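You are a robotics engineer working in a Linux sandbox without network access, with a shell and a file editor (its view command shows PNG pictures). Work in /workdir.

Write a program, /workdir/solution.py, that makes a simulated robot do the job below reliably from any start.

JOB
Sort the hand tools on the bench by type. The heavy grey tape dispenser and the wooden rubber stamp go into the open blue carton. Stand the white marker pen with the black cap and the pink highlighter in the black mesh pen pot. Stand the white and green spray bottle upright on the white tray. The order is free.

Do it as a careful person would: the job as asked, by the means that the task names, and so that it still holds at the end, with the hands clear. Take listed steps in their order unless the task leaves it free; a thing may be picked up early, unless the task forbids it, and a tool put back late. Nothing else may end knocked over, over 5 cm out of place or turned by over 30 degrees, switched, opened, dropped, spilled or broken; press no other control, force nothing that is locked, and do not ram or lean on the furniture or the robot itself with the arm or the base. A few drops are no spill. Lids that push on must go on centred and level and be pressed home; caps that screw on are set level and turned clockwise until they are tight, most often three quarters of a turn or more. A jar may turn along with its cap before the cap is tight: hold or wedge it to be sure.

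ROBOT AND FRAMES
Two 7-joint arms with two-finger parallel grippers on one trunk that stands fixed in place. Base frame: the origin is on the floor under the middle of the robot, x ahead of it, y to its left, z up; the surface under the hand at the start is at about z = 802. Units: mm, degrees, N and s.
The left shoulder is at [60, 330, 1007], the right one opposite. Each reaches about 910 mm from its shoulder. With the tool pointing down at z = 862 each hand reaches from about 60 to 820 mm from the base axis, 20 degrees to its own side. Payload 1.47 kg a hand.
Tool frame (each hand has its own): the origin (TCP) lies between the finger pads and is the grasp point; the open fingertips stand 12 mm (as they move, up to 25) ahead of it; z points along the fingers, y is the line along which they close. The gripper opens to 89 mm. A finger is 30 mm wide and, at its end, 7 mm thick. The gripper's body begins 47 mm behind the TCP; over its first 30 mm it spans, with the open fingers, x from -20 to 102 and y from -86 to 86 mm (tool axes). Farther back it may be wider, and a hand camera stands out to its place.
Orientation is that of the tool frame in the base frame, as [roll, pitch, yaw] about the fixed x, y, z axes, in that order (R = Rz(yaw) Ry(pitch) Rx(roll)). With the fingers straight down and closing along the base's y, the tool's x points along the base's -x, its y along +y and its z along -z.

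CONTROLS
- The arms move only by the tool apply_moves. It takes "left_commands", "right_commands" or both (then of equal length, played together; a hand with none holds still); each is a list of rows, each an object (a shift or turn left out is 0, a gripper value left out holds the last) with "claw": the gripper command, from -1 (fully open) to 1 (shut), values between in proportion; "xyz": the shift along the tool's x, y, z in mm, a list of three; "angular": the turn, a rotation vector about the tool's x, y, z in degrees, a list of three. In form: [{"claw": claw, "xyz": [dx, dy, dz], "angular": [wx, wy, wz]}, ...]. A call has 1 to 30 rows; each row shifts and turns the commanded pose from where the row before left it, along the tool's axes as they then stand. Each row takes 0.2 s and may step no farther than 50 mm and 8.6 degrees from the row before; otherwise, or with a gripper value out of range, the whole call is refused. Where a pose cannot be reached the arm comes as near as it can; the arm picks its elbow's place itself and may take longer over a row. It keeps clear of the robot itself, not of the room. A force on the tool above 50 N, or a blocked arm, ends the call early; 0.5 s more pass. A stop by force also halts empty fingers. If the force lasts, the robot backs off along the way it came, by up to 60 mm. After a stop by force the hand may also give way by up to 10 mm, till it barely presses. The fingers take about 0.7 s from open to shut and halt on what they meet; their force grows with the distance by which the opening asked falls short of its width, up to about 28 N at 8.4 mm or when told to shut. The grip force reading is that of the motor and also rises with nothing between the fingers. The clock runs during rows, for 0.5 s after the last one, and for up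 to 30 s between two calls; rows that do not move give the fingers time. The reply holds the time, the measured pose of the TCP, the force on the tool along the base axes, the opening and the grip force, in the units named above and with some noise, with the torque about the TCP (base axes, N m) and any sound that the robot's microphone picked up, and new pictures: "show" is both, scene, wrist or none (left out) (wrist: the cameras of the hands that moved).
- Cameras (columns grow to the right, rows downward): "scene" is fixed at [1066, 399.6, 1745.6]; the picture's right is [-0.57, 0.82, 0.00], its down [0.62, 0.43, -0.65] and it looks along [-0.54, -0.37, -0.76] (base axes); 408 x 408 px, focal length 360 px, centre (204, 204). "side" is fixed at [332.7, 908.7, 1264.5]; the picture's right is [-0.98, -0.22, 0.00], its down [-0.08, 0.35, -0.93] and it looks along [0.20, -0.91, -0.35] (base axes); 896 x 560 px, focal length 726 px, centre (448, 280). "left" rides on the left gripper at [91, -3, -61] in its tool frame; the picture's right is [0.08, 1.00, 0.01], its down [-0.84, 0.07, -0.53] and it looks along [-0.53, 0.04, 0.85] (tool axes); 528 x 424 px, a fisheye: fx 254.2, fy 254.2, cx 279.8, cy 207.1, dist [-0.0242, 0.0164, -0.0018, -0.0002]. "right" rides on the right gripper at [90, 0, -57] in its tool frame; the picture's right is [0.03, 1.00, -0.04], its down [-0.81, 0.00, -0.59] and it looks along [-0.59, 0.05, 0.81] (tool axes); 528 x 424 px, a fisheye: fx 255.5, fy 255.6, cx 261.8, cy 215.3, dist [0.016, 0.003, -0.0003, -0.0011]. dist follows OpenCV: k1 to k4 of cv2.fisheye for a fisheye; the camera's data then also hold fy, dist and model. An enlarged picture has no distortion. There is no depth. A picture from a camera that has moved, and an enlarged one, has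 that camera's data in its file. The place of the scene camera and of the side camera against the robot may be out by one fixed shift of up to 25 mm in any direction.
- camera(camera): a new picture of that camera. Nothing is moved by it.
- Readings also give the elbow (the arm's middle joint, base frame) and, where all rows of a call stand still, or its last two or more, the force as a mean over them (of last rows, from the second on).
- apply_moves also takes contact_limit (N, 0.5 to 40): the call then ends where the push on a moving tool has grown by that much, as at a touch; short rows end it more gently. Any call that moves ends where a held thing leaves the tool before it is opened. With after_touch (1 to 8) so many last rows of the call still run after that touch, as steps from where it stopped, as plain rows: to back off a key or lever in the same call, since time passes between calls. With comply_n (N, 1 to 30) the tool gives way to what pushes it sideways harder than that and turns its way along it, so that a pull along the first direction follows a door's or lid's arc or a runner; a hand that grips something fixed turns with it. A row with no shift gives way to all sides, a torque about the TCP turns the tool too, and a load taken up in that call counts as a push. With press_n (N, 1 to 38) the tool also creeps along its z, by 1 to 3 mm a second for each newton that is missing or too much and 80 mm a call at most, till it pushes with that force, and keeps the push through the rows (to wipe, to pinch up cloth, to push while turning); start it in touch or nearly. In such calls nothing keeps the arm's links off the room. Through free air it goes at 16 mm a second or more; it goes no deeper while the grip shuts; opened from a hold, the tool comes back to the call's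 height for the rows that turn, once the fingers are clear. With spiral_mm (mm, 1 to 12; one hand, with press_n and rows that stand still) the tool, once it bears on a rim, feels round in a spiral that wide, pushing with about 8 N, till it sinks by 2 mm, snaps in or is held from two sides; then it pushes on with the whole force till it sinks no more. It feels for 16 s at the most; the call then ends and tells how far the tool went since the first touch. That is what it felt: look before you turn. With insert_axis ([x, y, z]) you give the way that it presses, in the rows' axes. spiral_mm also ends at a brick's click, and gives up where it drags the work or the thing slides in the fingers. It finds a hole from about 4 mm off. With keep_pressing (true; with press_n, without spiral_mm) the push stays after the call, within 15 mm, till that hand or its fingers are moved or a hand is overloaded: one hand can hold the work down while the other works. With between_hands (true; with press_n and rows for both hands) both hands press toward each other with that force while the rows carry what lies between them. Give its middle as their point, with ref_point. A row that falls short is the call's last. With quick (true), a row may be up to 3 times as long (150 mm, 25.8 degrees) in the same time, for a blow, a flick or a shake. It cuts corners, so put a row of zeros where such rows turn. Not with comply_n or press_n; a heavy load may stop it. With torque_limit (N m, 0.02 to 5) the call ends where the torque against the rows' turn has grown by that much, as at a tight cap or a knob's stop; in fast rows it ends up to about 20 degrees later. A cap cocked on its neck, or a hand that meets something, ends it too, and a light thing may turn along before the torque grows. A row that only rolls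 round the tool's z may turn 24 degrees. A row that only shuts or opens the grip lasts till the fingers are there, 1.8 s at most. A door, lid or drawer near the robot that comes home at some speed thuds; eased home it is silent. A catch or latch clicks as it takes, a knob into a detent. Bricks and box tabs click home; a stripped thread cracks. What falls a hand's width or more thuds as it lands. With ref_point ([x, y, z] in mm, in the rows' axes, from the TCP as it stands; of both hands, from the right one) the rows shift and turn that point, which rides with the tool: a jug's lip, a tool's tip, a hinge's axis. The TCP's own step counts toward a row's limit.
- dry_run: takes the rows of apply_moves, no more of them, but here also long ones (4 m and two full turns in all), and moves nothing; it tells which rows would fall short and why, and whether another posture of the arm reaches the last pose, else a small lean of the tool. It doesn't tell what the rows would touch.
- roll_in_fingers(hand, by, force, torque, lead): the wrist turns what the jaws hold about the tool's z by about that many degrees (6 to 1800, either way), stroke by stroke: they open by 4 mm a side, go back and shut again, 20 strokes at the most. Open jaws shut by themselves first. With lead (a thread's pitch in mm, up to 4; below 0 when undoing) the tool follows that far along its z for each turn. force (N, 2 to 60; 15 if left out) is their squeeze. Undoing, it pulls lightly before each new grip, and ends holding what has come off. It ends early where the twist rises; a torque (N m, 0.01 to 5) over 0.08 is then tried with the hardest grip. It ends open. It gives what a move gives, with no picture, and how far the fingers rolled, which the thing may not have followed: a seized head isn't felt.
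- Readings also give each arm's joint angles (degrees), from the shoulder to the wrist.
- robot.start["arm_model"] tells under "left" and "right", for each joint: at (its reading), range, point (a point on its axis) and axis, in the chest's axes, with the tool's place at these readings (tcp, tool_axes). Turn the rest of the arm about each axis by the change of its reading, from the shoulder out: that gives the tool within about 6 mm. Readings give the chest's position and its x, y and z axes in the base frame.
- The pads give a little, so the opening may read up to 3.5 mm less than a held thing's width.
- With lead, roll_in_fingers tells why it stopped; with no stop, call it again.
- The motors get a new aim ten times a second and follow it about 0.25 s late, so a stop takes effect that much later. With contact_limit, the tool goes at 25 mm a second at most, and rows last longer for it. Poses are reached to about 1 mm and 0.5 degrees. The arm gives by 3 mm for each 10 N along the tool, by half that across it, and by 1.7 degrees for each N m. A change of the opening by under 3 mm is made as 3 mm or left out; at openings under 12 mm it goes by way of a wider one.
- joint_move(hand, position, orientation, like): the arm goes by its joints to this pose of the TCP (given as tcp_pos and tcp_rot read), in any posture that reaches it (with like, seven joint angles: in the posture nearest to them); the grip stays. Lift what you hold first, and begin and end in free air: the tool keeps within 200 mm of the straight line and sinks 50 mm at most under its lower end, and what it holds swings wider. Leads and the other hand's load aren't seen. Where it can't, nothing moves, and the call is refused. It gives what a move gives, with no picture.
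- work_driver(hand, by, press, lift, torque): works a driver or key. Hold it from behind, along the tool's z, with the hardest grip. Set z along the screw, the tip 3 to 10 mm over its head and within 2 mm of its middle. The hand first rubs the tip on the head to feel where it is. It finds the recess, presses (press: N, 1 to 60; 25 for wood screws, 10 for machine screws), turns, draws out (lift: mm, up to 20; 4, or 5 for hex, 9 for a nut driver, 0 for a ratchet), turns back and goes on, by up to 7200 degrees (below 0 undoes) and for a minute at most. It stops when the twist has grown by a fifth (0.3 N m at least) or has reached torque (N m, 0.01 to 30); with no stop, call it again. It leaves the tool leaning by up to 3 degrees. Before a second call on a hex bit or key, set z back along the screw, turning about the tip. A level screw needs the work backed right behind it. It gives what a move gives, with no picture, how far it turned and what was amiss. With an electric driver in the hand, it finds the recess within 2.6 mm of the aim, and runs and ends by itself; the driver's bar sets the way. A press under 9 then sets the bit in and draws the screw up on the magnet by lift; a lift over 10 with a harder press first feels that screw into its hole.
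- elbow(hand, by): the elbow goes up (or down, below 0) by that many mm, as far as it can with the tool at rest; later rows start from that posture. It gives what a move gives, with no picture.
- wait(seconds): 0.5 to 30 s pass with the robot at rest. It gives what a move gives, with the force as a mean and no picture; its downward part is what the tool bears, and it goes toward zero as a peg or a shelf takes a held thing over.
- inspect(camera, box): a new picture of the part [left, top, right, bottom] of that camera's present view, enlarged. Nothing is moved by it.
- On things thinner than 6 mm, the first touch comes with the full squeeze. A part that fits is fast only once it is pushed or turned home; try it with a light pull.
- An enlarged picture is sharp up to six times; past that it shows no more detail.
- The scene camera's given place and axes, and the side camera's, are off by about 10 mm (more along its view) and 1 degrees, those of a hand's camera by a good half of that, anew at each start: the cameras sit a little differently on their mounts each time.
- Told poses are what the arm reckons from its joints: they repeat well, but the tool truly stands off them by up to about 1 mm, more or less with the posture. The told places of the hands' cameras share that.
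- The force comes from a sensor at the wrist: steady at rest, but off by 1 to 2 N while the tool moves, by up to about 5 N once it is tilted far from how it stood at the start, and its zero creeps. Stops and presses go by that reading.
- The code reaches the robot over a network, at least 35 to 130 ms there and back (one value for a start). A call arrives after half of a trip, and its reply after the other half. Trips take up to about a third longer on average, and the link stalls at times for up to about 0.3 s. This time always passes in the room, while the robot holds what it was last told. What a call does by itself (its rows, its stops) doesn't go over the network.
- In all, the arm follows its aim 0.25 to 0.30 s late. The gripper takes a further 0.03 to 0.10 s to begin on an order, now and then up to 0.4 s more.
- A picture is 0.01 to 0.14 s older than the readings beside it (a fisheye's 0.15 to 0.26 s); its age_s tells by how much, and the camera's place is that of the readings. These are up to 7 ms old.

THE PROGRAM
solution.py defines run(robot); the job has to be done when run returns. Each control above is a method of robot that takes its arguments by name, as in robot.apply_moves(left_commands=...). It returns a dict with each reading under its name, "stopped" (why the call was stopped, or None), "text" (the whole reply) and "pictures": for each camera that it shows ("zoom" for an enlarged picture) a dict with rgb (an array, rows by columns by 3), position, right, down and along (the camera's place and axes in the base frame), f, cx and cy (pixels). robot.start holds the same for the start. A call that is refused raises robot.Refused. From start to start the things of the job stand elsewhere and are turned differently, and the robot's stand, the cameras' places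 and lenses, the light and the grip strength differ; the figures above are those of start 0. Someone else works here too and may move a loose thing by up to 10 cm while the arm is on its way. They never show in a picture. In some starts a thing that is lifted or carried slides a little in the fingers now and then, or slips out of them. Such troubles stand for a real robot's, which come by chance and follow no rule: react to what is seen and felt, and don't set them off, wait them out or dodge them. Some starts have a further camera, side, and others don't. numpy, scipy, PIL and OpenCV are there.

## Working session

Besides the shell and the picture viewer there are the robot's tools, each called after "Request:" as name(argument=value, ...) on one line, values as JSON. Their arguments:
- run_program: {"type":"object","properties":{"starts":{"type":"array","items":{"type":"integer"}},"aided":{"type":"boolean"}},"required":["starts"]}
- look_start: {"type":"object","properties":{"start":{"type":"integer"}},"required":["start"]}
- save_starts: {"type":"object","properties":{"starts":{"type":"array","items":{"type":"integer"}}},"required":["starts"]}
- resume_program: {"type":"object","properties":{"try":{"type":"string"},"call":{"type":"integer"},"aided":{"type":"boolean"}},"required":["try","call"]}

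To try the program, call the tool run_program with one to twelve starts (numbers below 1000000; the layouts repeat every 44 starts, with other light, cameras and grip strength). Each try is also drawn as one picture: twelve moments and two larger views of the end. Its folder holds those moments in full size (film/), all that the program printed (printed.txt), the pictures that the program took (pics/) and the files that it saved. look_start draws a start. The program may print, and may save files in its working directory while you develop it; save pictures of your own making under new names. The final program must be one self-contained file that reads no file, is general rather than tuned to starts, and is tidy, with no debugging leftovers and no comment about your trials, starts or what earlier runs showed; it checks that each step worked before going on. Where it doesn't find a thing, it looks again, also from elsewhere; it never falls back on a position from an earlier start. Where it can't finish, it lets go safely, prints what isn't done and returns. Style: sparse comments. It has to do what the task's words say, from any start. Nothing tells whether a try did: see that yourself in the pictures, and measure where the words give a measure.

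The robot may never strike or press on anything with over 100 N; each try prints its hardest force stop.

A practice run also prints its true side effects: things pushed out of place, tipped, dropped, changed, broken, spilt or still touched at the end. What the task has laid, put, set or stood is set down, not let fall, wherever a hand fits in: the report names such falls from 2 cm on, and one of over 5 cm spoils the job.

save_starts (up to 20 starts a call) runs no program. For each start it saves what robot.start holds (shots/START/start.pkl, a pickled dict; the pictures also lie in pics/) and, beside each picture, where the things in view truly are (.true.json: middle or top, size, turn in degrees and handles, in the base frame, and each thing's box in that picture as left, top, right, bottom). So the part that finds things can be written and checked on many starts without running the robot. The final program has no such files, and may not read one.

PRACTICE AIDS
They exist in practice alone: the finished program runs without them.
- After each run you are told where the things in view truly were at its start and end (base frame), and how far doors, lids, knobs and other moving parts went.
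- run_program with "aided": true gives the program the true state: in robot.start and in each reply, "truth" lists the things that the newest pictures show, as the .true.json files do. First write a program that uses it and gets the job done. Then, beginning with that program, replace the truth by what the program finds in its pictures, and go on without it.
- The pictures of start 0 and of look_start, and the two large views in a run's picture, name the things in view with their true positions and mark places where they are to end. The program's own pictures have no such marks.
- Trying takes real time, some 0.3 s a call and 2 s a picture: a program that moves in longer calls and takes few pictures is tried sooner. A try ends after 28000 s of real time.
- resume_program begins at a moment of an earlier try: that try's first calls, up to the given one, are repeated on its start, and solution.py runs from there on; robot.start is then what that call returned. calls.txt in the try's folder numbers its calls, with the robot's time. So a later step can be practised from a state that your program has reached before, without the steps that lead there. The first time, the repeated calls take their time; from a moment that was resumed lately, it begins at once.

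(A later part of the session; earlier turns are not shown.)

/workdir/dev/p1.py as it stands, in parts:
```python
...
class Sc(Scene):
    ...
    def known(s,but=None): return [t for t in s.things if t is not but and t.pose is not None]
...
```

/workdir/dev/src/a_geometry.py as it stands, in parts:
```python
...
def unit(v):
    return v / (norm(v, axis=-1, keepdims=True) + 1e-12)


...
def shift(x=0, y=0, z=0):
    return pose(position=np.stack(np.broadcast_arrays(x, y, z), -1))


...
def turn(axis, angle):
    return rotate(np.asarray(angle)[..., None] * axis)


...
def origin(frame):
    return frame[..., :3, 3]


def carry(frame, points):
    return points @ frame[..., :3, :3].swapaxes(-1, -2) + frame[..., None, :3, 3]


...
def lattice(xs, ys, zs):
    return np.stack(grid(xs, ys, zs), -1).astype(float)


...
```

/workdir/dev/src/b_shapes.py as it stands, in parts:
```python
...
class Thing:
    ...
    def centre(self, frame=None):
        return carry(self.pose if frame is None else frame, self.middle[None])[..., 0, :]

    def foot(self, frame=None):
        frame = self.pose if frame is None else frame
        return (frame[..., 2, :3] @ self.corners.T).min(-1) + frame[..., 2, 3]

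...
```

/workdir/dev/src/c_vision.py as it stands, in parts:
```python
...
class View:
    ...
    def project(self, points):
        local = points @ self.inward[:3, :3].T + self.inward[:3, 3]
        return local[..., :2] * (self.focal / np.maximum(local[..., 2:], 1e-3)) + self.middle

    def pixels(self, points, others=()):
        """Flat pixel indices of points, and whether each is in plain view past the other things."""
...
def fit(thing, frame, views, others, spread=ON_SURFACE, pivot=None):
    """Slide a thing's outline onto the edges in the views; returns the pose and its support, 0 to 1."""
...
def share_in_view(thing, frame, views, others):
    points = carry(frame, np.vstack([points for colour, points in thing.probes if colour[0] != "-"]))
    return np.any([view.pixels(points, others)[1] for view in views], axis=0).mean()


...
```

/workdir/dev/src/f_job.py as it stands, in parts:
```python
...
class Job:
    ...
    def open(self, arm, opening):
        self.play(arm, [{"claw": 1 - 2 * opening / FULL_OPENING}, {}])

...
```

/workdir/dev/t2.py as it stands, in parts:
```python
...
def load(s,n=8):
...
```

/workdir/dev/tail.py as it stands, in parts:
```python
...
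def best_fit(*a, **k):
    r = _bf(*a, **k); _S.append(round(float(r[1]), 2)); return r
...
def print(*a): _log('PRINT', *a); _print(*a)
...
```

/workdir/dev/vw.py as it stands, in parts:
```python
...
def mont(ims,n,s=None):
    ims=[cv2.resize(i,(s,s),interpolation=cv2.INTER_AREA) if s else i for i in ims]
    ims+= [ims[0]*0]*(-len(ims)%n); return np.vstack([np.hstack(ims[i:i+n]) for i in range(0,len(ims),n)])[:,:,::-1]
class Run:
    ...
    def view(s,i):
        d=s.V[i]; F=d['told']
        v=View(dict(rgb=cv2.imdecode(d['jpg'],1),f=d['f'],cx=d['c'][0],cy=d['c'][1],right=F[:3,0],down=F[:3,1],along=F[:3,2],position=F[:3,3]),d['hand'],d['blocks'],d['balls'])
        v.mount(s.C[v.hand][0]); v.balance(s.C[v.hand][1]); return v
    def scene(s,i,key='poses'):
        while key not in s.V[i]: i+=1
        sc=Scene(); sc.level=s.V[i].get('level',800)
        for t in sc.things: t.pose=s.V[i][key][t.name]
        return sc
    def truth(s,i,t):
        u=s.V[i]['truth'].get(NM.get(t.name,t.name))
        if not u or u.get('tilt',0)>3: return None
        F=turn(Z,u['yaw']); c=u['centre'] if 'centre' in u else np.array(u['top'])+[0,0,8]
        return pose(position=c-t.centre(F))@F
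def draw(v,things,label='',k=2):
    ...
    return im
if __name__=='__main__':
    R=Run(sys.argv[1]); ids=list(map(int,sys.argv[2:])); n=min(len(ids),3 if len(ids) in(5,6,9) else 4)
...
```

```bash
cd /workdir/runs; grep -n -B22 -A6 'nothing bears' 010_start2/log.txt | cut -c1-200 | head -70
```

```text
220-  TRACK highlighter True [0.52, 0.0, 0.48] moved 4.94 err [ -5.3 -22.1   2.4] yaw 0 ttilt 0
221-      > r 253.30 apply 14 3 [ 486.3 -180.9  832.7] q [ 32  17  -7 119 -16  59 -41] F [-0.3 -0.1  1.1] [0.06, -0.02, 0.02] w 44.00 0.20 stopped in row 12 (right hand): the force on the tool changed
222-      > r 254.70 apply 4  [ 486.4 -180.8  836.2] q [ 32  16  -7 119 -16  59 -41] F [-0.2 -0.1  0.6] [0.05, -0.02, 0.01] w 44.00 0.10 
223-      > r 255.70 apply 2  [ 486.4 -180.9  836.1] q [ 32  16  -7 119 -16  59 -41] F [-0.2 -0.1  0.6] [0.04, -0.03, 0.01] w 44.00 0.10 
224-      > r 257.20 apply 2  [ 486.4 -180.9  836.1] q [ 32  16  -7 119 -16  59 -41] F [-0.2 -0.1  0.6] [0.04, -0.03, 0.01] w 16.00 27.70 
225-      > r 258.90 apply 6  [ 486.4 -180.6  860.6] q [ 32  14  -6 118 -16  63 -41] F [-0.3 -0.4  0.1] [0.08, -0.04, 0.01] w 16.00 27.70 
226-      > r 260.20 apply 2  [ 486.5 -180.5  860.6] q [ 32  14  -6 117 -16  63 -41] F [-0.2 -0.1  0.3] [0.03, -0.02, 0.01] w 16.00 27.90 
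227-  GRASPED weight 0.30
228-   view 56 right
229-   view 57 left
230-  hold [0.09, 0.14] moved 0.00 rot [ 0.  0. -0.] err [ -5.3 -22.5   2. ] yaw -1 ttilt 0
231-      > r 264.00 apply 10  [ 486.9 -179.7 1081.5] q [ 32   6  -5  91 -15  97 -49] F [-0.4  0.1  0.4] [0.03, -0.07, 0.03] w 16.00 28.20 
232-      > r 267.20 apply 13  [ 709.   -16.7 1080.9] q [ 20  19   6  97  61  16 -71] F [ 0.1  1.7 -1.8] [0.0, -0.13, -0.15] w 16.00 27.70 
233-      > r 268.60 apply 4  [ 711.   -16.3 1040.1] q [ 20  22   7  97  70  13 -81] F [ 0.2  2.4 -1.9] [-0.05, -0.13, -0.21] w 16.00 28.10 
234-  travelled 1.35 tilt 58.10
235-   view 58 right
236-   view 59 left
237-  hold [0.19, 0.14] moved 0.00 rot [-0. -0. -0.] err [ -4.9  -4.6 -22.4] yaw -2 ttilt 78
238-  TRACK pen pot True [0.7] moved 1.28 err [1.2 0.3 1.6] yaw -24 ttilt 0
239-      > r 270.90 apply 3  [ 709.6  -14.9 1040.6] q [ 20  22   8  98  70  13 -81] F [ 0.3  2.4 -1.8] [-0.05, -0.12, -0.2] w 16.00 27.60 
240-      > r 275.80 apply 10 5.15 [710.3 -15.4 932.5] q [  15   32   15   95  101   10 -116] F [ 0.2  2.2 -1.8] [-0.03, -0.13, -0.18] w 15.60 28.10 
241-      > r 281.00 apply 23 2.80 [710.5 -15.  907.4] q [  15   34   14   94  108   10 -124] F [ 0.   2.2 -1.5] [-0.06, -0.11, -0.2] w 15.60 27.90 
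242:PRINT Trying again: nothing bears the highlighter
243-      > r 283.80 apply 11  [ 709.2  -16.2 1041.4] q [ 19  22   9  98  72  13 -83] F [ 0.3  2.2 -2. ] [-0.02, -0.13, -0.17] w 15.60 27.80 
244-   view 60 right
245-   view 61 left
246-  hold [0.16, 0.16] moved 0.00 rot [-0. -0.  0.] err [ -4.3  -4.  -21.9] yaw -1 ttilt 79
247-      > r 286.10 apply 3  [ 710.2  -15.5 1039.8] q [ 20  22   8  98  69  13 -80] F [-0.1  2.4 -1.5] [-0.08, -0.12, -0.23] w 15.60 27.60 
248-  travelled 1.10 tilt 58.10
249-   view 62 right
250-   view 63 left
251-  hold [0.18, 0.16] moved 0.00 rot [-0. -0.  0.] err [ -4.7  -4.9 -22.9] yaw -1 ttilt 78
252-  TRACK pen pot True [0.72] moved 0.86 err [0.7 0.7 2.2] yaw -24 ttilt 0
253-      > r 288.40 apply 3  [ 709.8  -14.3 1040.1] q [ 20  22   8  98  69  13 -80] F [-0.2  2.6 -1.6] [-0.09, -0.13, -0.25] w 15.60 28.00 
254-      > r 293.30 apply 10 5.15 [709.3 -14.7 932.1] q [  14   32   17   95  101    8 -116] F [-0.1  2.4 -1.7] [-0.07, -0.14, -0.23] w 15.60 27.90 
255-      > r 298.50 apply 23 2.80 [709.2 -14.8 907.9] q [  14   34   16   94  108    9 -124] F [-0.2  2.5 -1.6] [-0.08, -0.14, -0.24] w 15.60 27.80 
256:PRINT Trying again: nothing bears the highlighter
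257-      > r 301.30 apply 11  [ 707.9  -15.9 1039.7] q [ 18  22  11  98  72  12 -83] F [-0.1  2.4 -1.7] [-0.07, -0.14, -0.24] w 15.60 27.80 
258-   view 64 right
259-   view 65 left
260-  hold [0.16, 0.15] moved 0.00 rot [ 0. -0. -0.] err [ -4.6  -4.7 -22.3] yaw -0 ttilt 79
261-      > r 303.90 apply 4  [ 708.   -12.8 1041. ] q [ 36  22  -4 101  57  -2 -54] F [-0.4  2.7 -1.4] [-0.14, -0.17, -0.32] w 15.60 27.40 
262-      > r 305.10 apply 3  [ 708.2  -13.  1040.6] q [ 36  22  -4 101  57  -2 -54] F [-0.3  2.8 -1.2] [-0.17, -0.12, -0.34] w 15.60 27.80 
263-  travelled 1.07 tilt 58.10
264-   view 66 right
265-   view 67 left
266-  hold [0.17, 0.07] moved 0.00 rot [ 0.  0. -0.] err [ -5.3  -2.5 -22.1] yaw -1 ttilt 78
267-  TRACK pen pot True [0.73] moved 1.30 err [0.2 1.3 2.9] yaw -24 ttilt 0
268-      > r 307.40 apply 3  [ 707.7  -12.  1039.2] q [ 33  23   0 101  59  -4 -57] F [-0.3  2.5 -1.5] [-0.12, -0.17, -0.29] w 15.60 27.90 
269-      > r 312.30 apply 10 5.15 [706.9 -12.6 932.9] q [ -4  42  48 102  50 -27 -70] F [-0.5  2.8 -1.3] [-0.15, -0.15, -0.33] w 15.60 27.40 
270-      > r 317.50 apply 23 2.80 [707.  -12.7 908.4] q [ -5  47  50 103  45 -30 -68] F [-0.5  2.2 -1.3] [-0.12, -0.14, -0.27] w 15.60 28.00 
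271:PRINT Trying again: nothing bears the highlighter
272-      > r 320.40 apply 11  [ 707.6  -12.8 1040.9] q [ 36  22  -4 101  59  -2 -56] F [-0.3  2.6 -1.4] [-0.14, -0.15, -0.31] w 15.60 28.10 
273-   view 68 right
274-   view 69 left
275-  hold [0.18, 0.27] moved 0.00 rot [ 0. -0. -0.] err [ -5.7  -3.1 -22. ] yaw -0 ttilt 78
276-      > r 323.30 apply 5  [ 707.2  -12.1 1103.4] q [ 49  19 -22 100  43   6 -38] F [ 0.   2.6 -1.7] [-0.11, -0.15, -0.29] w 15.60 28.00 
277-      > r 328.30 apply 22  [ 525.2 -558.1 1103.7] q [ 22  15 -47  82  -9  89 -84] F [-0.2 -0.4  0.9] [0.11, -0.04, 0.0] w 15.60 27.40 
```

```bash
cd /workdir/runs; grep -n 'highlighter\|view' 010_start2/log.txt | sed -n '1,200p' | grep -B2 highlighter | cut -c1-150 | head -40; cd ../dev; python vw.py 2 50 51 52 53 54 55
```

```text
36:   view 8 right
37:   view 9 left
45:  find highlighter True [0.01, 0.8] err [ 1.4 -0.3  0. ] yaw 0 ttilt 0
--
197:   view 48 left
198:   view 49 right
199:PICK highlighter right 1.98 grip (-44, 0, 0) tilt -20.00 open 44.40 cpu 1.05
205:   view 50 right
206:   view 51 left
207:  TRACK highlighter True [0.5, 0.0, 0.65] moved 143.96 err [ -4.9 -20.3   0.5] yaw 0 ttilt 0
208:PICK highlighter right 1.93 grip (44, 0, 0) tilt -20.00 open 44.40 cpu 1.04
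213:   view 52 right
214:   view 53 left
215:  TRACK highlighter True [0.75] moved 3.56 err [ -4.3 -17.2   2.3] yaw 0 ttilt 0
218:   view 54 right
219:   view 55 left
220:  TRACK highlighter True [0.52, 0.0, 0.48] moved 4.94 err [ -5.3 -22.1   2.4] yaw 0 ttilt 0
--
235:   view 58 right
236:   view 59 left
242:PRINT Trying again: nothing bears the highlighter
--
249:   view 62 right
250:   view 63 left
256:PRINT Trying again: nothing bears the highlighter
--
264:   view 66 right
265:   view 67 left
271:PRINT Trying again: nothing bears the highlighter
--
290:   view 72 right
291:   view 73 left
292:  TRACK highlighter True [0.64] moved 6.14 err [ -9.  -15.2   0.8] yaw 0 ttilt 0
297:   view 74 left
298:   view 75 right
299:    track highlighter True [0.34, 0.02, 0.66] moved 141.36 err [ 5.1 -2.9 -1.4] yaw 2 ttilt 0
300:PICK highlighter right 2.62 grip (-44, 0, 0) tilt -20.00 open 44.40 cpu 1.06
306:   view 76 right
307:   view 77 left
308:  TRACK highlighter True [0.59] moved 9.55 err [1.1 2.6 1.2] yaw 0 ttilt 0
```

View /workdir/dev/a.png

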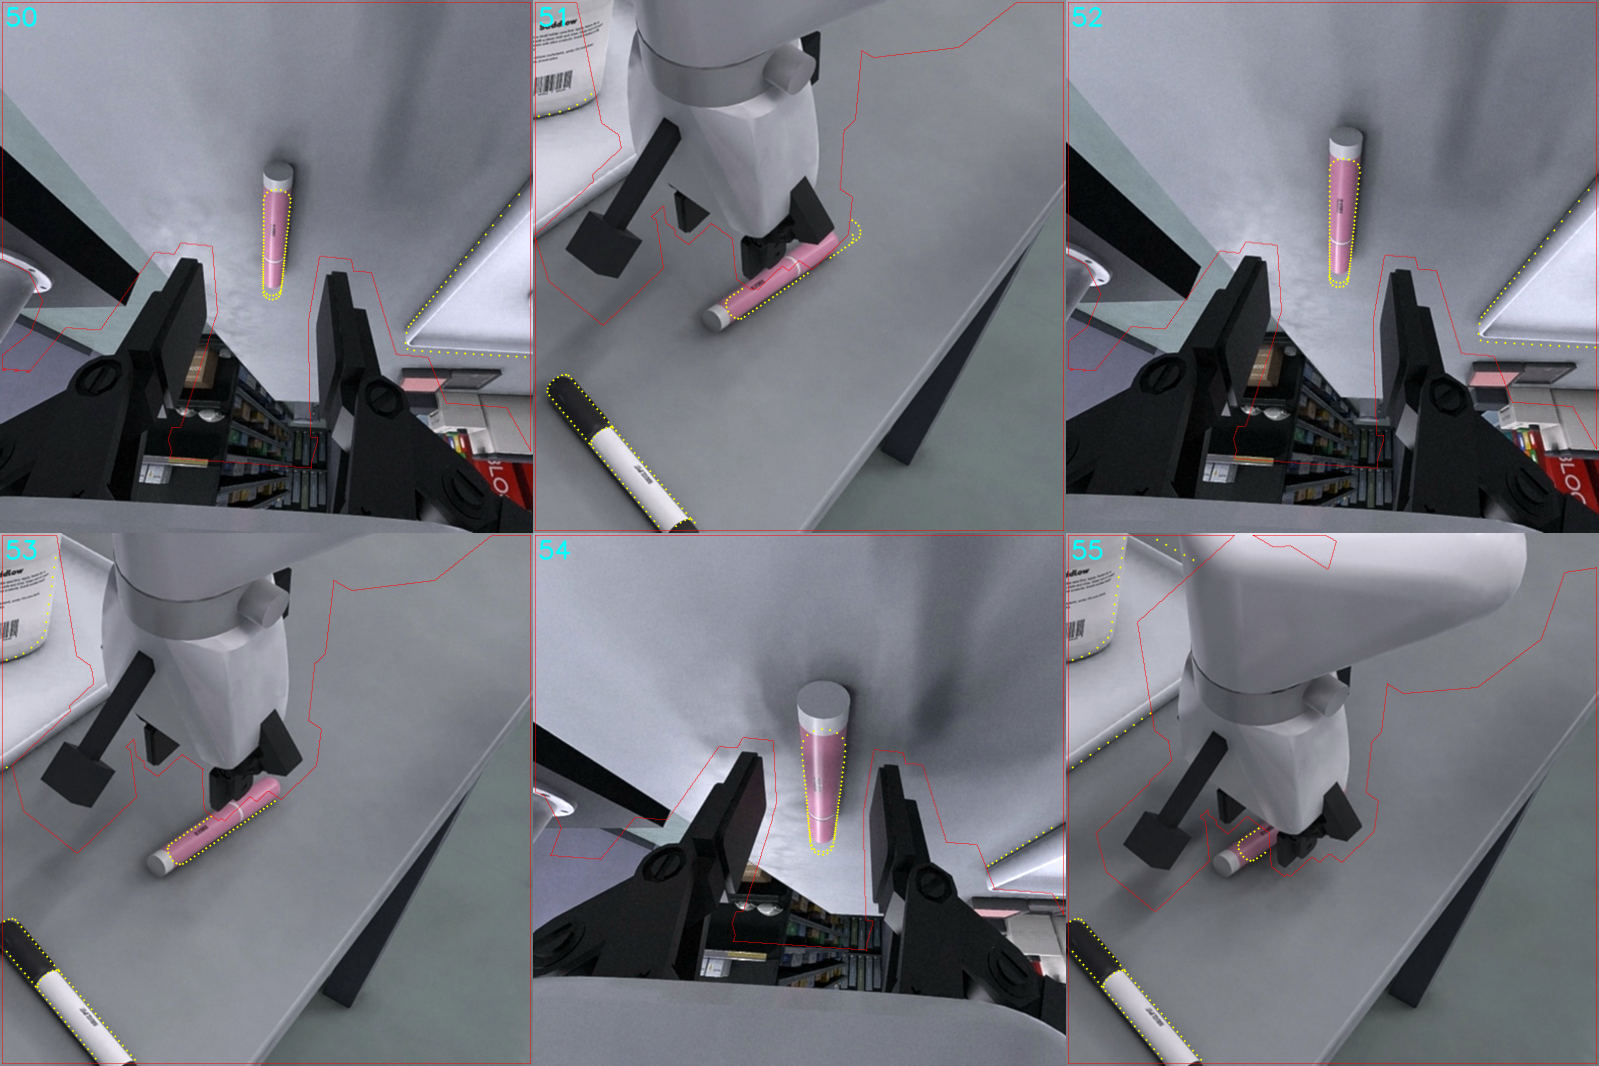

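```bash
cd /workdir/dev; grep -n 'bottle\|view' ../runs/010_start0/log.txt | grep -B2 'TRACK spray' | cut -c1-150 | head -30; cat > z1.py <<'E'
from vw import *
def crop(R,i,name,key='poses',F=None):
    v=R.view(i); sc=R.scene(i,key); t=[t for t in sc.things if name in t.name][0]
    if F is not None: t.pose=F
    im=draw(v,sc.known(),k=2); c=v.project(t.centre())*2; r=int(2*1.15*t.radius*v.focal/norm(t.centre()-v.eye))
    r=min(r,im.shape[0]//2)
    im=cv2.getRectSubPix(im,(2*r,2*r),tuple(map(float,c.clip(0,im.shape[0])))); im=cv2.resize(im,(400,400),interpolation=cv2.INTER_AREA)
    cv2.putText(im,f'{R.dir.split("start")[-1]}:{i}',(4,20),0,.7,(0,255,255),2); return im
if __name__=='__main__':
    name=sys.argv[1]; ims=[]; C={}
    for a in sys.argv[2:]:
        s,ids=a.split(':'); R=C.setdefault(s,Run(s)); ims+=[crop(R,int(i),name) for i in ids.split(',')]
    cv2.imwrite('a.png',mont(ims,min(4,len(ims))))
E
python z1.py bottle 0:5,6,7,8,11,13
```

```text
54:   view 12 left
55:   view 13 right
56:  TRACK spray bottle False [0.29, 0.28, 0.05, 0.07] moved 0.00 err [-1.2  0.9 -1.3] yaw 2 ttilt 0
--
140:   view 34 right
141:   view 35 left
142:  TRACK spray bottle False [0.2, 0.16, 0.0, 0.0] moved 0.00 err [-1.2  0.9 -1.3] yaw 2 ttilt 0
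--
154:   view 38 left
155:   view 39 right
156:  TRACK spray bottle False [0.28, 0.28, 0.05, 0.07] moved 0.00 err [-1.2  0.9 -1.3] yaw 2 ttilt 0
--
443:   view 110 right
444:   view 111 left
446:  TRACK spray bottle True [0.31, 0.38, 0.04, 0.04] moved 2.57 err [-0.1  0.4 -1.7] yaw 0 ttilt 0
449:   view 112 right
450:   view 113 left
451:  TRACK spray bottle True [0.36, 0.36, 0.06, 0.07] moved 1.73 err [-0.2  1.7 -1.3] yaw 1 ttilt 0
--
476:   view 118 right
477:   view 119 left
478:  TRACK spray bottle True [0.55, 0.54, 0.09, 0.09] moved 3.03 err [-1.6  0.8 -1.6] yaw -1 ttilt 0
```

View /workdir/dev/a.png

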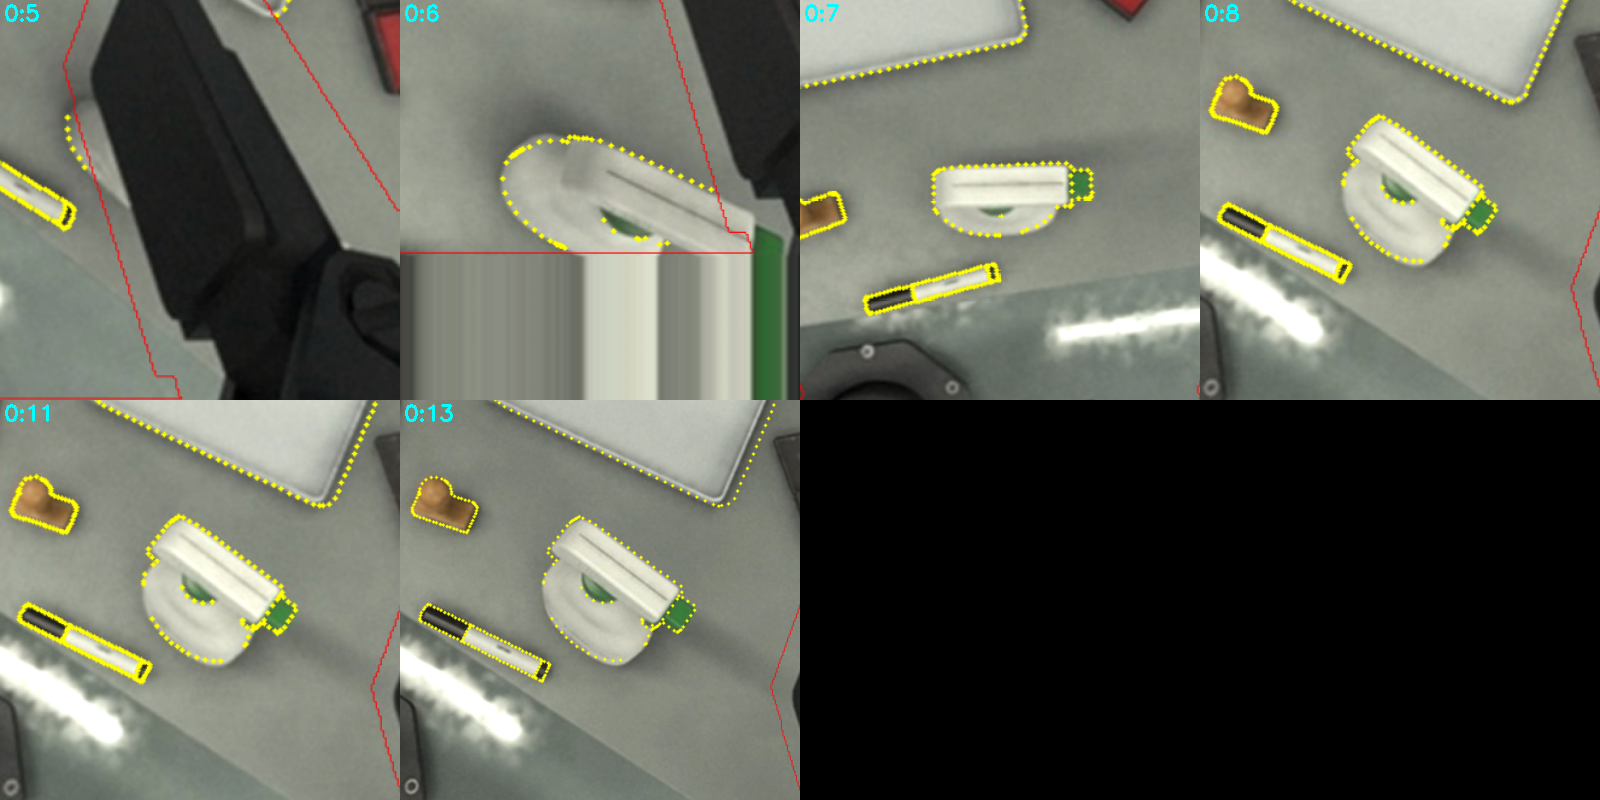

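```bash
cd /workdir/dev; python - <<'E'
import json,glob,collections,numpy as np
S=collections.defaultdict(set)
for f in glob.glob('/workdir/shots/*/pics/*scene.true.json')+glob.glob('/workdir/shots/*/*scene.true.json'):
    d=json.load(open(f)); d=d if isinstance(d,list) else d.get('things',d)
    for t in d: S[t['name']].add(tuple(t.get('size',())))
for k,v in S.items(): print(k,len(v),sorted(v)[0],sorted(v)[-1])
E
cat > e1.py <<'E'
# scores at the true pose and at wrong poses, per pair of views
from vw import *
import collections
from multiprocessing import Pool
def one(name):
    R=Run(name); out=[]; rng=np.random.default_rng(0)
    for i in range(10,len(R.V)-1):
        a,b=R.V[i],R.V[i+1]
        if a['hand']==b['hand'] or 'poses' not in a or i%2 or norm(a['arms']['left'][0]-b['arms']['left'][0])>1e-6: continue
        if rng.random()>SHARE: continue
        views=[R.view(i),R.view(i+1)]; sc=R.scene(i)
        for t in sc.things:
            F=R.truth(i+1,t)
            if F is None or t.pose is None or not any(w in t.name for w in WANT) or t.foot(F)>sc.level+12: continue
            oth=sc.known(t); sv=share_in_view(t,F,views,oth)
            if sv<0.45: continue
            G,sup=fit(t,F@shift(2,-2)@turn(Z,1),views,oth); sco=best_fit(t,[F@shift(2,-2)@turn(Z,1)],views,oth)[1]
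            err=norm(t.centre(G)[:2]-t.centre(F)[:2])
            flip=best_fit(t,[F@turn(Z,180)@shift(x) for x in(0,-12)],views,oth)[1] if t.symmetry==360 else 0
            an=rng.random()*6.28; r=rng.uniform(30,100); W,ws=best_fit(t,[shift(r*np.cos(an),r*np.sin(an))@F],views,oth)
            if W is not None and norm(t.centre(W)-t.centre(F))<10: ws=0
            out.append((t.name,R.dir.split('start')[-1],i,sv,sup,sco,err,flip,ws))
    return out
if __name__=='__main__':
    WANT=sys.argv[2].split(',') if len(sys.argv)>2 else ['']; SHARE=float(sys.argv[3]) if len(sys.argv)>3 else 1
    names=[d.split('/')[-2] for d in sorted(glob.glob(f'/workdir/runs/{sys.argv[1]}_start*/d.pkl'))]
    res=sum(Pool(2).map(one,names),[]); D=collections.defaultdict(list)
    for r in res: D[r[0]].append(r)
    np.set_printoptions(precision=2)
    for k,v in D.items():
        A=np.array([r[3:] for r in v]); p=lambda c,q: np.percentile(A[:,c],q)
        print(f'{k:15s} n={len(v)} sup',p(1,[1,10,50]),'score',p(2,[1,10,50]),'err',p(3,[50,90,99]),'flip',p(4,[50,90,100]),'wrong',p(5,[50,90,100]))
        print('    low',[f'{r[1]}:{r[2]} {r[4]:.2f}/{r[5]:.2f}' for r in sorted(v,key=lambda r:r[5])[:5]],'err',[f'{r[1]}:{r[2]} {r[6]:.0f}' for r in sorted(v,key=lambda r:-r[6])[:3]],'conf',[f'{r[1]}:{r[2]} {r[7]:.2f}/{r[8]:.2f}/{r[5]:.2f}' for r in sorted(v,key=lambda r:r[5]-max(r[7:9]))[:2]])
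E
time OMP_NUM_THREADS=1 python e1.py 010 '' 0.6
```

```text
tape dispenser 1 (150.0, 58.0, 72.0) (150.0, 58.0, 72.0)
display carton 1 (200.0, 280.0, 110.0) (200.0, 280.0, 110.0)
rubber stamp 1 (62.0, 32.0, 78.0) (62.0, 32.0, 78.0)
spray bottle 1 (111.0, 58.0, 270.0) (111.0, 58.0, 270.0)
weighing tray 1 (290.0, 216.0) (290.0, 216.0)
marker pen 1 (135.0, 20.0, 18.0) (135.0, 20.0, 18.0)
pen pot 1 (80.0, 80.0, 98.0) (80.0, 80.0, 98.0)
highlighter 1 (122.0, 17.0, 17.0) (122.0, 17.0, 17.0)
spray bottle trigger 1 () ()
bench basket pull handle 1 () ()
bench basket front handle 1 () ()
bench basket front left wheel 1 () ()
tray            n=85 sup [0.45 0.56 0.79] score [0.28 0.38 0.72] err [ 9.85 14.39 19.89] flip [0. 0. 0.] wrong [0.15 0.76 0.87]
    low ['25:80 0.36/0.21', '2:68 0.47/0.30', '25:46 0.51/0.33', '2:120 0.53/0.34', '25:50 0.48/0.35'] err ['25:80 41', '14:92 16', '25:42 15'] conf ['14:148 0.00/0.87/0.85', '14:200 0.00/0.75/0.75']
pen pot         n=93 sup [0.59 0.64 0.75] score [0.4  0.46 0.6 ] err [ 1.37  2.41 10.99] flip [0. 0. 0.] wrong [0.05 0.12 0.42]
    low ['7:116 0.60/0.40', '7:104 0.59/0.40', '7:78 0.59/0.41', '7:58 0.61/0.42', '25:64 0.57/0.42'] err ['25:16 15', '25:12 11', '14:108 3'] conf ['25:16 0.00/0.42/0.42', '25:64 0.00/0.10/0.42']
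spray bottle    n=44 sup [0.63 0.72 0.76] score [0.19 0.27 0.42] err [1.2  2.46 3.94] flip [0.15 0.2  0.44] wrong [0.02 0.05 0.1 ]
    low ['25:14 0.78/0.17', '25:22 0.71/0.23', '25:30 0.74/0.24', '25:26 0.71/0.26', '25:16 0.75/0.27'] err ['25:16 4', '25:12 4', '25:14 3'] conf ['25:22 0.44/0.10/0.23', '25:30 0.43/0.01/0.24']
rubber stamp    n=78 sup [0.24 0.45 0.55] score [0.16 0.34 0.46] err [ 1.53  4.5  12.32] flip [0. 0. 0.] wrong [0.01 0.07 0.15]
    low ['3:72 0.23/0.14', '3:110 0.25/0.16', '3:70 0.24/0.19', '2:68 0.39/0.27', '2:26 0.45/0.30'] err ['7:12 13', '25:102 12', '25:104 12'] conf ['3:72 0.00/0.03/0.14', '3:110 0.00/0.00/0.16']
highlighter     n=80 sup [0.47 0.57 0.79] score [0.22 0.29 0.68] err [1.91 3.6  7.4 ] flip [0.53 0.7  0.8 ] wrong [0.01 0.13 0.34]
    low ['2:92 0.52/0.22', '2:84 0.55/0.22', '7:64 0.80/0.24', '7:68 0.80/0.24', '7:82 0.81/0.25'] err ['2:54 11', '7:58 6', '2:26 5'] conf ['7:78 0.61/0.00/0.37', '3:74 0.63/0.00/0.47']
marker pen      n=69 sup [0.51 0.6  0.84] score [0.24 0.42 0.68] err [1.88 3.57 6.79] flip [0.16 0.2  0.25] wrong [0.04 0.14 0.2 ]
    low ['14:100 0.56/0.20', '25:70 0.52/0.26', '25:68 0.52/0.30', '25:82 0.48/0.33', '25:66 0.57/0.34'] err ['25:82 10', '25:80 5', '14:78 4'] conf ['14:100 0.16/0.04/0.20', '25:70 0.12/0.05/0.26']
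carton          n=81 sup [0.69 0.84 0.92] score [0.44 0.61 0.78] err [ 1.25  2.89 14.52] flip [0. 0. 0.] wrong [0.09 0.32 0.75]
    low ['7:112 0.62/0.39', '7:100 0.70/0.45', '25:106 0.76/0.51', '0:104 0.78/0.52', '2:68 0.75/0.53'] err ['25:16 15', '25:12 14', '2:46 4'] conf ['25:12 0.00/0.75/0.70', '25:16 0.00/0.63/0.71']
tape dispenser  n=74 sup [0.47 0.65 0.73] score [0.26 0.45 0.58] err [1.23 2.51 3.53] flip [0.33 0.44 0.67] wrong [0.01 0.13 0.35]
    low ['7:100 0.38/0.22', '25:26 0.52/0.27', '25:22 0.50/0.28', '25:30 0.53/0.29', '3:36 0.51/0.38'] err ['7:100 4', '25:30 3', '25:106 3'] conf ['25:26 0.51/0.01/0.27', '25:30 0.45/0.01/0.29']
real	0m38.841s
user	1m12.691s
sys	0m0.291s
```

```bash
cd /workdir/dev; grep -h 'find' ../runs/010_start25/log.txt | head -9 | cut -c1-120; cat > z2.py <<'E'
from vw import *
ims=[]
for s,i in ((0,13),(14,149),(2,69),(7,13),(25,13),(3,13)):
    R=Run(s)
    for j in (i,i-1):
        v=R.view(j); sc=R.scene(j); t=sc.tray; t.pose=R.truth(j,t)
        if t.pose is not None and v.pixels(t.centre()[None])[1][0]: break
    im=draw(v,[t],k=2); c=v.project(t.centre())*2; r=int(2*1.0*t.radius*v.focal/norm(t.centre()-v.eye))
    im=cv2.getRectSubPix(im,(2*r,2*r),tuple(map(float,c))); ims.append(cv2.resize(im,(530,530),interpolation=cv2.INTER_AREA))
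    print(s,R.V[j]['truth']['weighing tray'],t.foot())
cv2.imwrite('a.png',mont(ims,3))
E
python z2.py | cut -c1-250
```

```text
  find carton True [0.86] err [-1.4  1.2 -3. ] yaw -0 ttilt 0
  find shelf True [0.81, 0.81] at [1159.4 -229.6 1117.1]
  find tray True [0.53] err [ 2.9 -8.1 -1.4] yaw 0 ttilt None
  find pen pot True [0.58] err [-1.1  0.7 -1.6] yaw -45 ttilt 0
  find spray bottle True [0.68] err [-0.3 -0.5 -2.6] yaw -0 ttilt 0
  find tape dispenser True [0.76] err [-1.3  0.1 -1. ] yaw 1 ttilt 0
  find rubber stamp True [0.83] err [-1.2 -0.1 -1.1] yaw 1 ttilt 0
  find highlighter True [0.01, 0.8] err [ 0.6 -0.6 -3.3] yaw 0 ttilt 0
  find marker pen True [0.19, 0.79] err [ 0.4  1.1 -1.9] yaw -0 ttilt 0
0 {'name': 'weighing tray', 'top': [705.0, -339.0, 805.0], 'size': [290.0, 216.0], 'yaw': 88.0} 802.0
14 {'name': 'weighing tray', 'top': [828.0, -332.0, 798.0], 'size': [290.0, 216.0], 'yaw': 81.0} 795.0
2 {'name': 'weighing tray', 'centre': [726.0, -277.0, 814.0], 'size': [300.0, 225.0, 18.0], 'yaw': -100.0, 'tilt': 0, 'foot_top_z': [805.0, 823.0]} 803.0
7 {'name': 'weighing tray', 'centre': [663.0, -127.0, 808.0], 'size': [300.0, 225.0, 18.0], 'yaw': 178.0, 'tilt': 0, 'foot_top_z': [799.0, 817.0]} 797.0
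25 {'name': 'weighing tray', 'top': [998.0, -234.0, 811.0], 'size': [290.0, 216.0], 'yaw': 11.0} 808.0
3 {'name': 'weighing tray', 'centre': [753.0, -291.0, 816.0], 'size': [300.0, 225.0, 18.0], 'yaw': 161.0, 'tilt': 0, 'foot_top_z': [807.0, 825.0]} 805.0
```

View /workdir/dev/a.png

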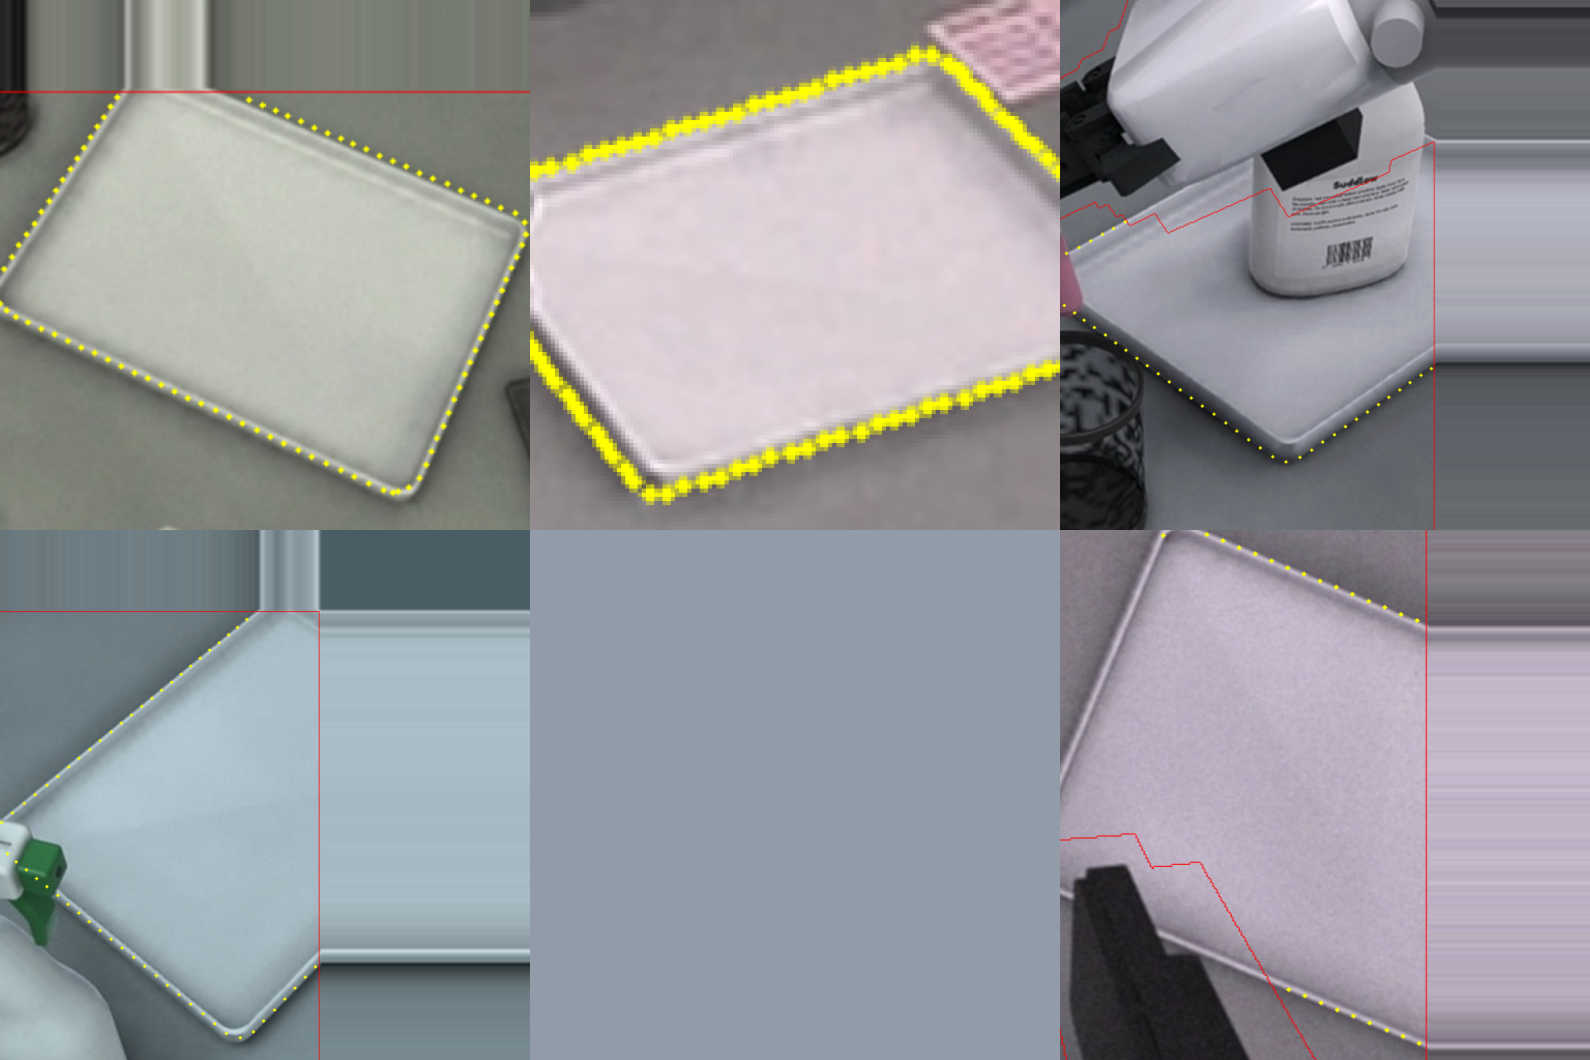

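```bash
cd /workdir/dev; cat > z1.py <<'E'
# python z1.py name start:i,j ...   crops with the outline at the true pose (or the believed one with name+)
from vw import *
def crop(R,i,name):
    v=R.view(i); sc=R.scene(i); t=[t for t in sc.things if name.rstrip('+') in t.name][0]
    if name[-1]!='+' and R.truth(i|1,t) is not None: t.pose=R.truth(i|1,t)
    im=draw(v,[t],k=3); c=v.project(t.centre())*3; r=int(3*1.3*t.radius*v.focal/norm(t.centre()-v.eye))
    r=min(r,im.shape[0]//2)
    im=cv2.getRectSubPix(im,(2*r,2*r),tuple(map(float,c.clip(0,im.shape[0])))); im=cv2.resize(im,(260,260),interpolation=cv2.INTER_AREA)
    cv2.putText(im,f'{R.dir.split("start")[-1]}:{i}',(4,20),0,.7,(0,255,255),2); return im
if __name__=='__main__':
    ims=[]; C={}
    for a in sys.argv[1:]:
        if ':' not in a: name=a; continue
        s,ids=a.split(':'); R=C.get(s) or C.setdefault(s,Run(s)); ims+=[crop(R,int(i)+k,name) for i in ids.split(',') for k in (0,1)]
    cv2.imwrite('a.png',mont(ims,min(6,len(ims))))
E
python z1.py pot 25:16 7:116 stamp 7:12 25:102 3:72 2:68 high 2:92 7:64 marker 14:100 25:70 disp 7:100 25:26
```

```text
(no output)
```

View /workdir/dev/a.png

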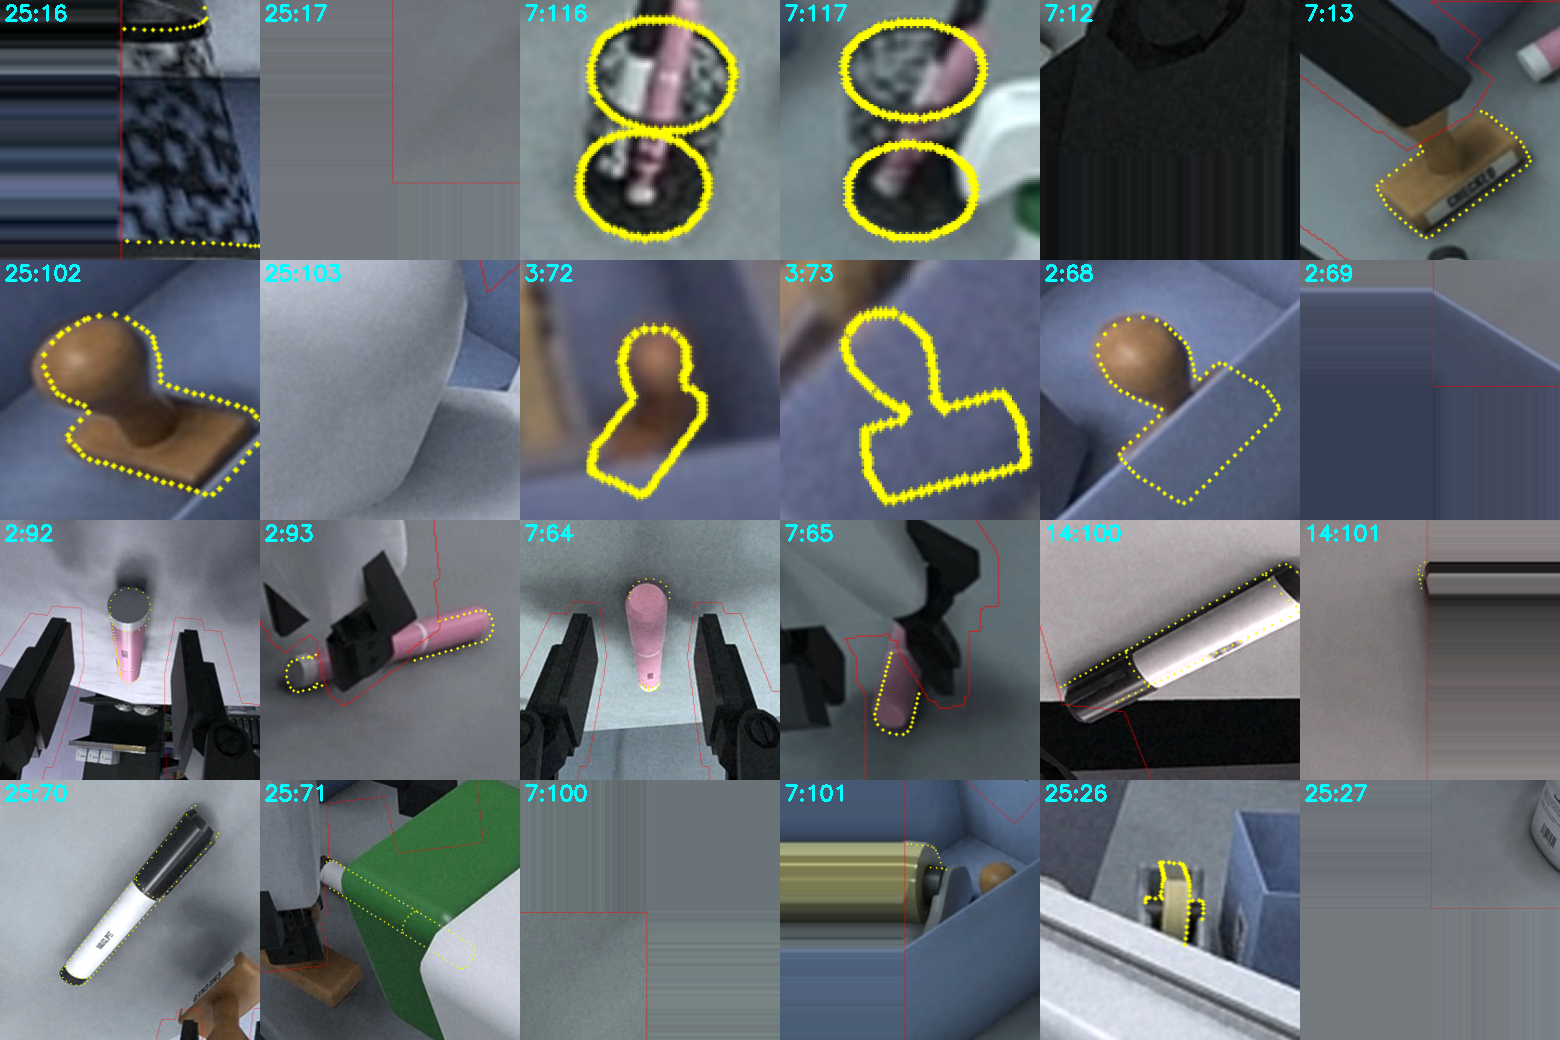

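```bash
cd /workdir/dev; cat > z2.py <<'E'
from vw import *
xs=np.arange(-66,67,1.); acc=[]
for s in (0,2,3,7,14,25):
    R=Run(s)
    for i in range(10,len(R.V)):
        try: sc=R.scene(i)
        except IndexError: break
        t=sc.things[7]; F=R.truth(i,t)
        if F is None: continue
        d=origin(R.V[i]['told'])-t.centre(F)
        if norm(d)>420 or abs(unit(d)@F[:3,0])>0.5: continue
        v=R.view(i); n=unit(d-F[:3,0]*(d@F[:3,0])); P=carry(F,lattice(xs,0,0))+8*n
        idx,seen=v.pixels(P,sc.known(t))
        if seen.all(): acc.append(v.tones.reshape(-1,3)[idx])
A=np.median(acc,0); print(len(acc)); np.set_printoptions(precision=2)
print([(int(x),round(float(a[1]),2),round(float(a[0]),2)) for x,a in zip(xs,A) if x<-48 or 12<x<25 or x>57])
E
python z2.py
```

```text
16
[(-66, 0.0, -0.1), (-65, 0.0, -0.11), (-64, 0.01, -0.13), (-63, 0.01, -0.11), (-62, 0.01, 0.03), (-61, 0.02, 0.26), (-60, 0.02, 0.3), (-59, 0.02, 0.35), (-58, 0.03, 0.36), (-57, 0.03, 0.35), (-56, 0.03, 0.36), (-55, 0.03, 0.35), (-54, 0.07, 0.31), (-53, 0.16, 0.24), (-52, 0.29, 0.19), (-51, 0.31, 0.1), (-50, 0.33, 0.09), (-49, 0.36, 0.1), (13, 0.36, 0.16), (14, 0.33, 0.16), (15, 0.3, 0.16), (16, 0.25, 0.2), (17, 0.18, 0.26), (18, 0.13, 0.35), (19, 0.17, 0.28), (20, 0.24, 0.2), (21, 0.31, 0.18), (22, 0.34, 0.15), (23, 0.36, 0.14), (24, 0.37, 0.14), (58, 0.37, 0.04), (59, 0.36, 0.05), (60, 0.34, 0.01), (61, 0.27, -0.04), (62, 0.2, -0.13), (63, 0.09, -0.24), (64, 0.03, -0.27), (65, 0.02, -0.27), (66, 0.01, -0.25)]
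```

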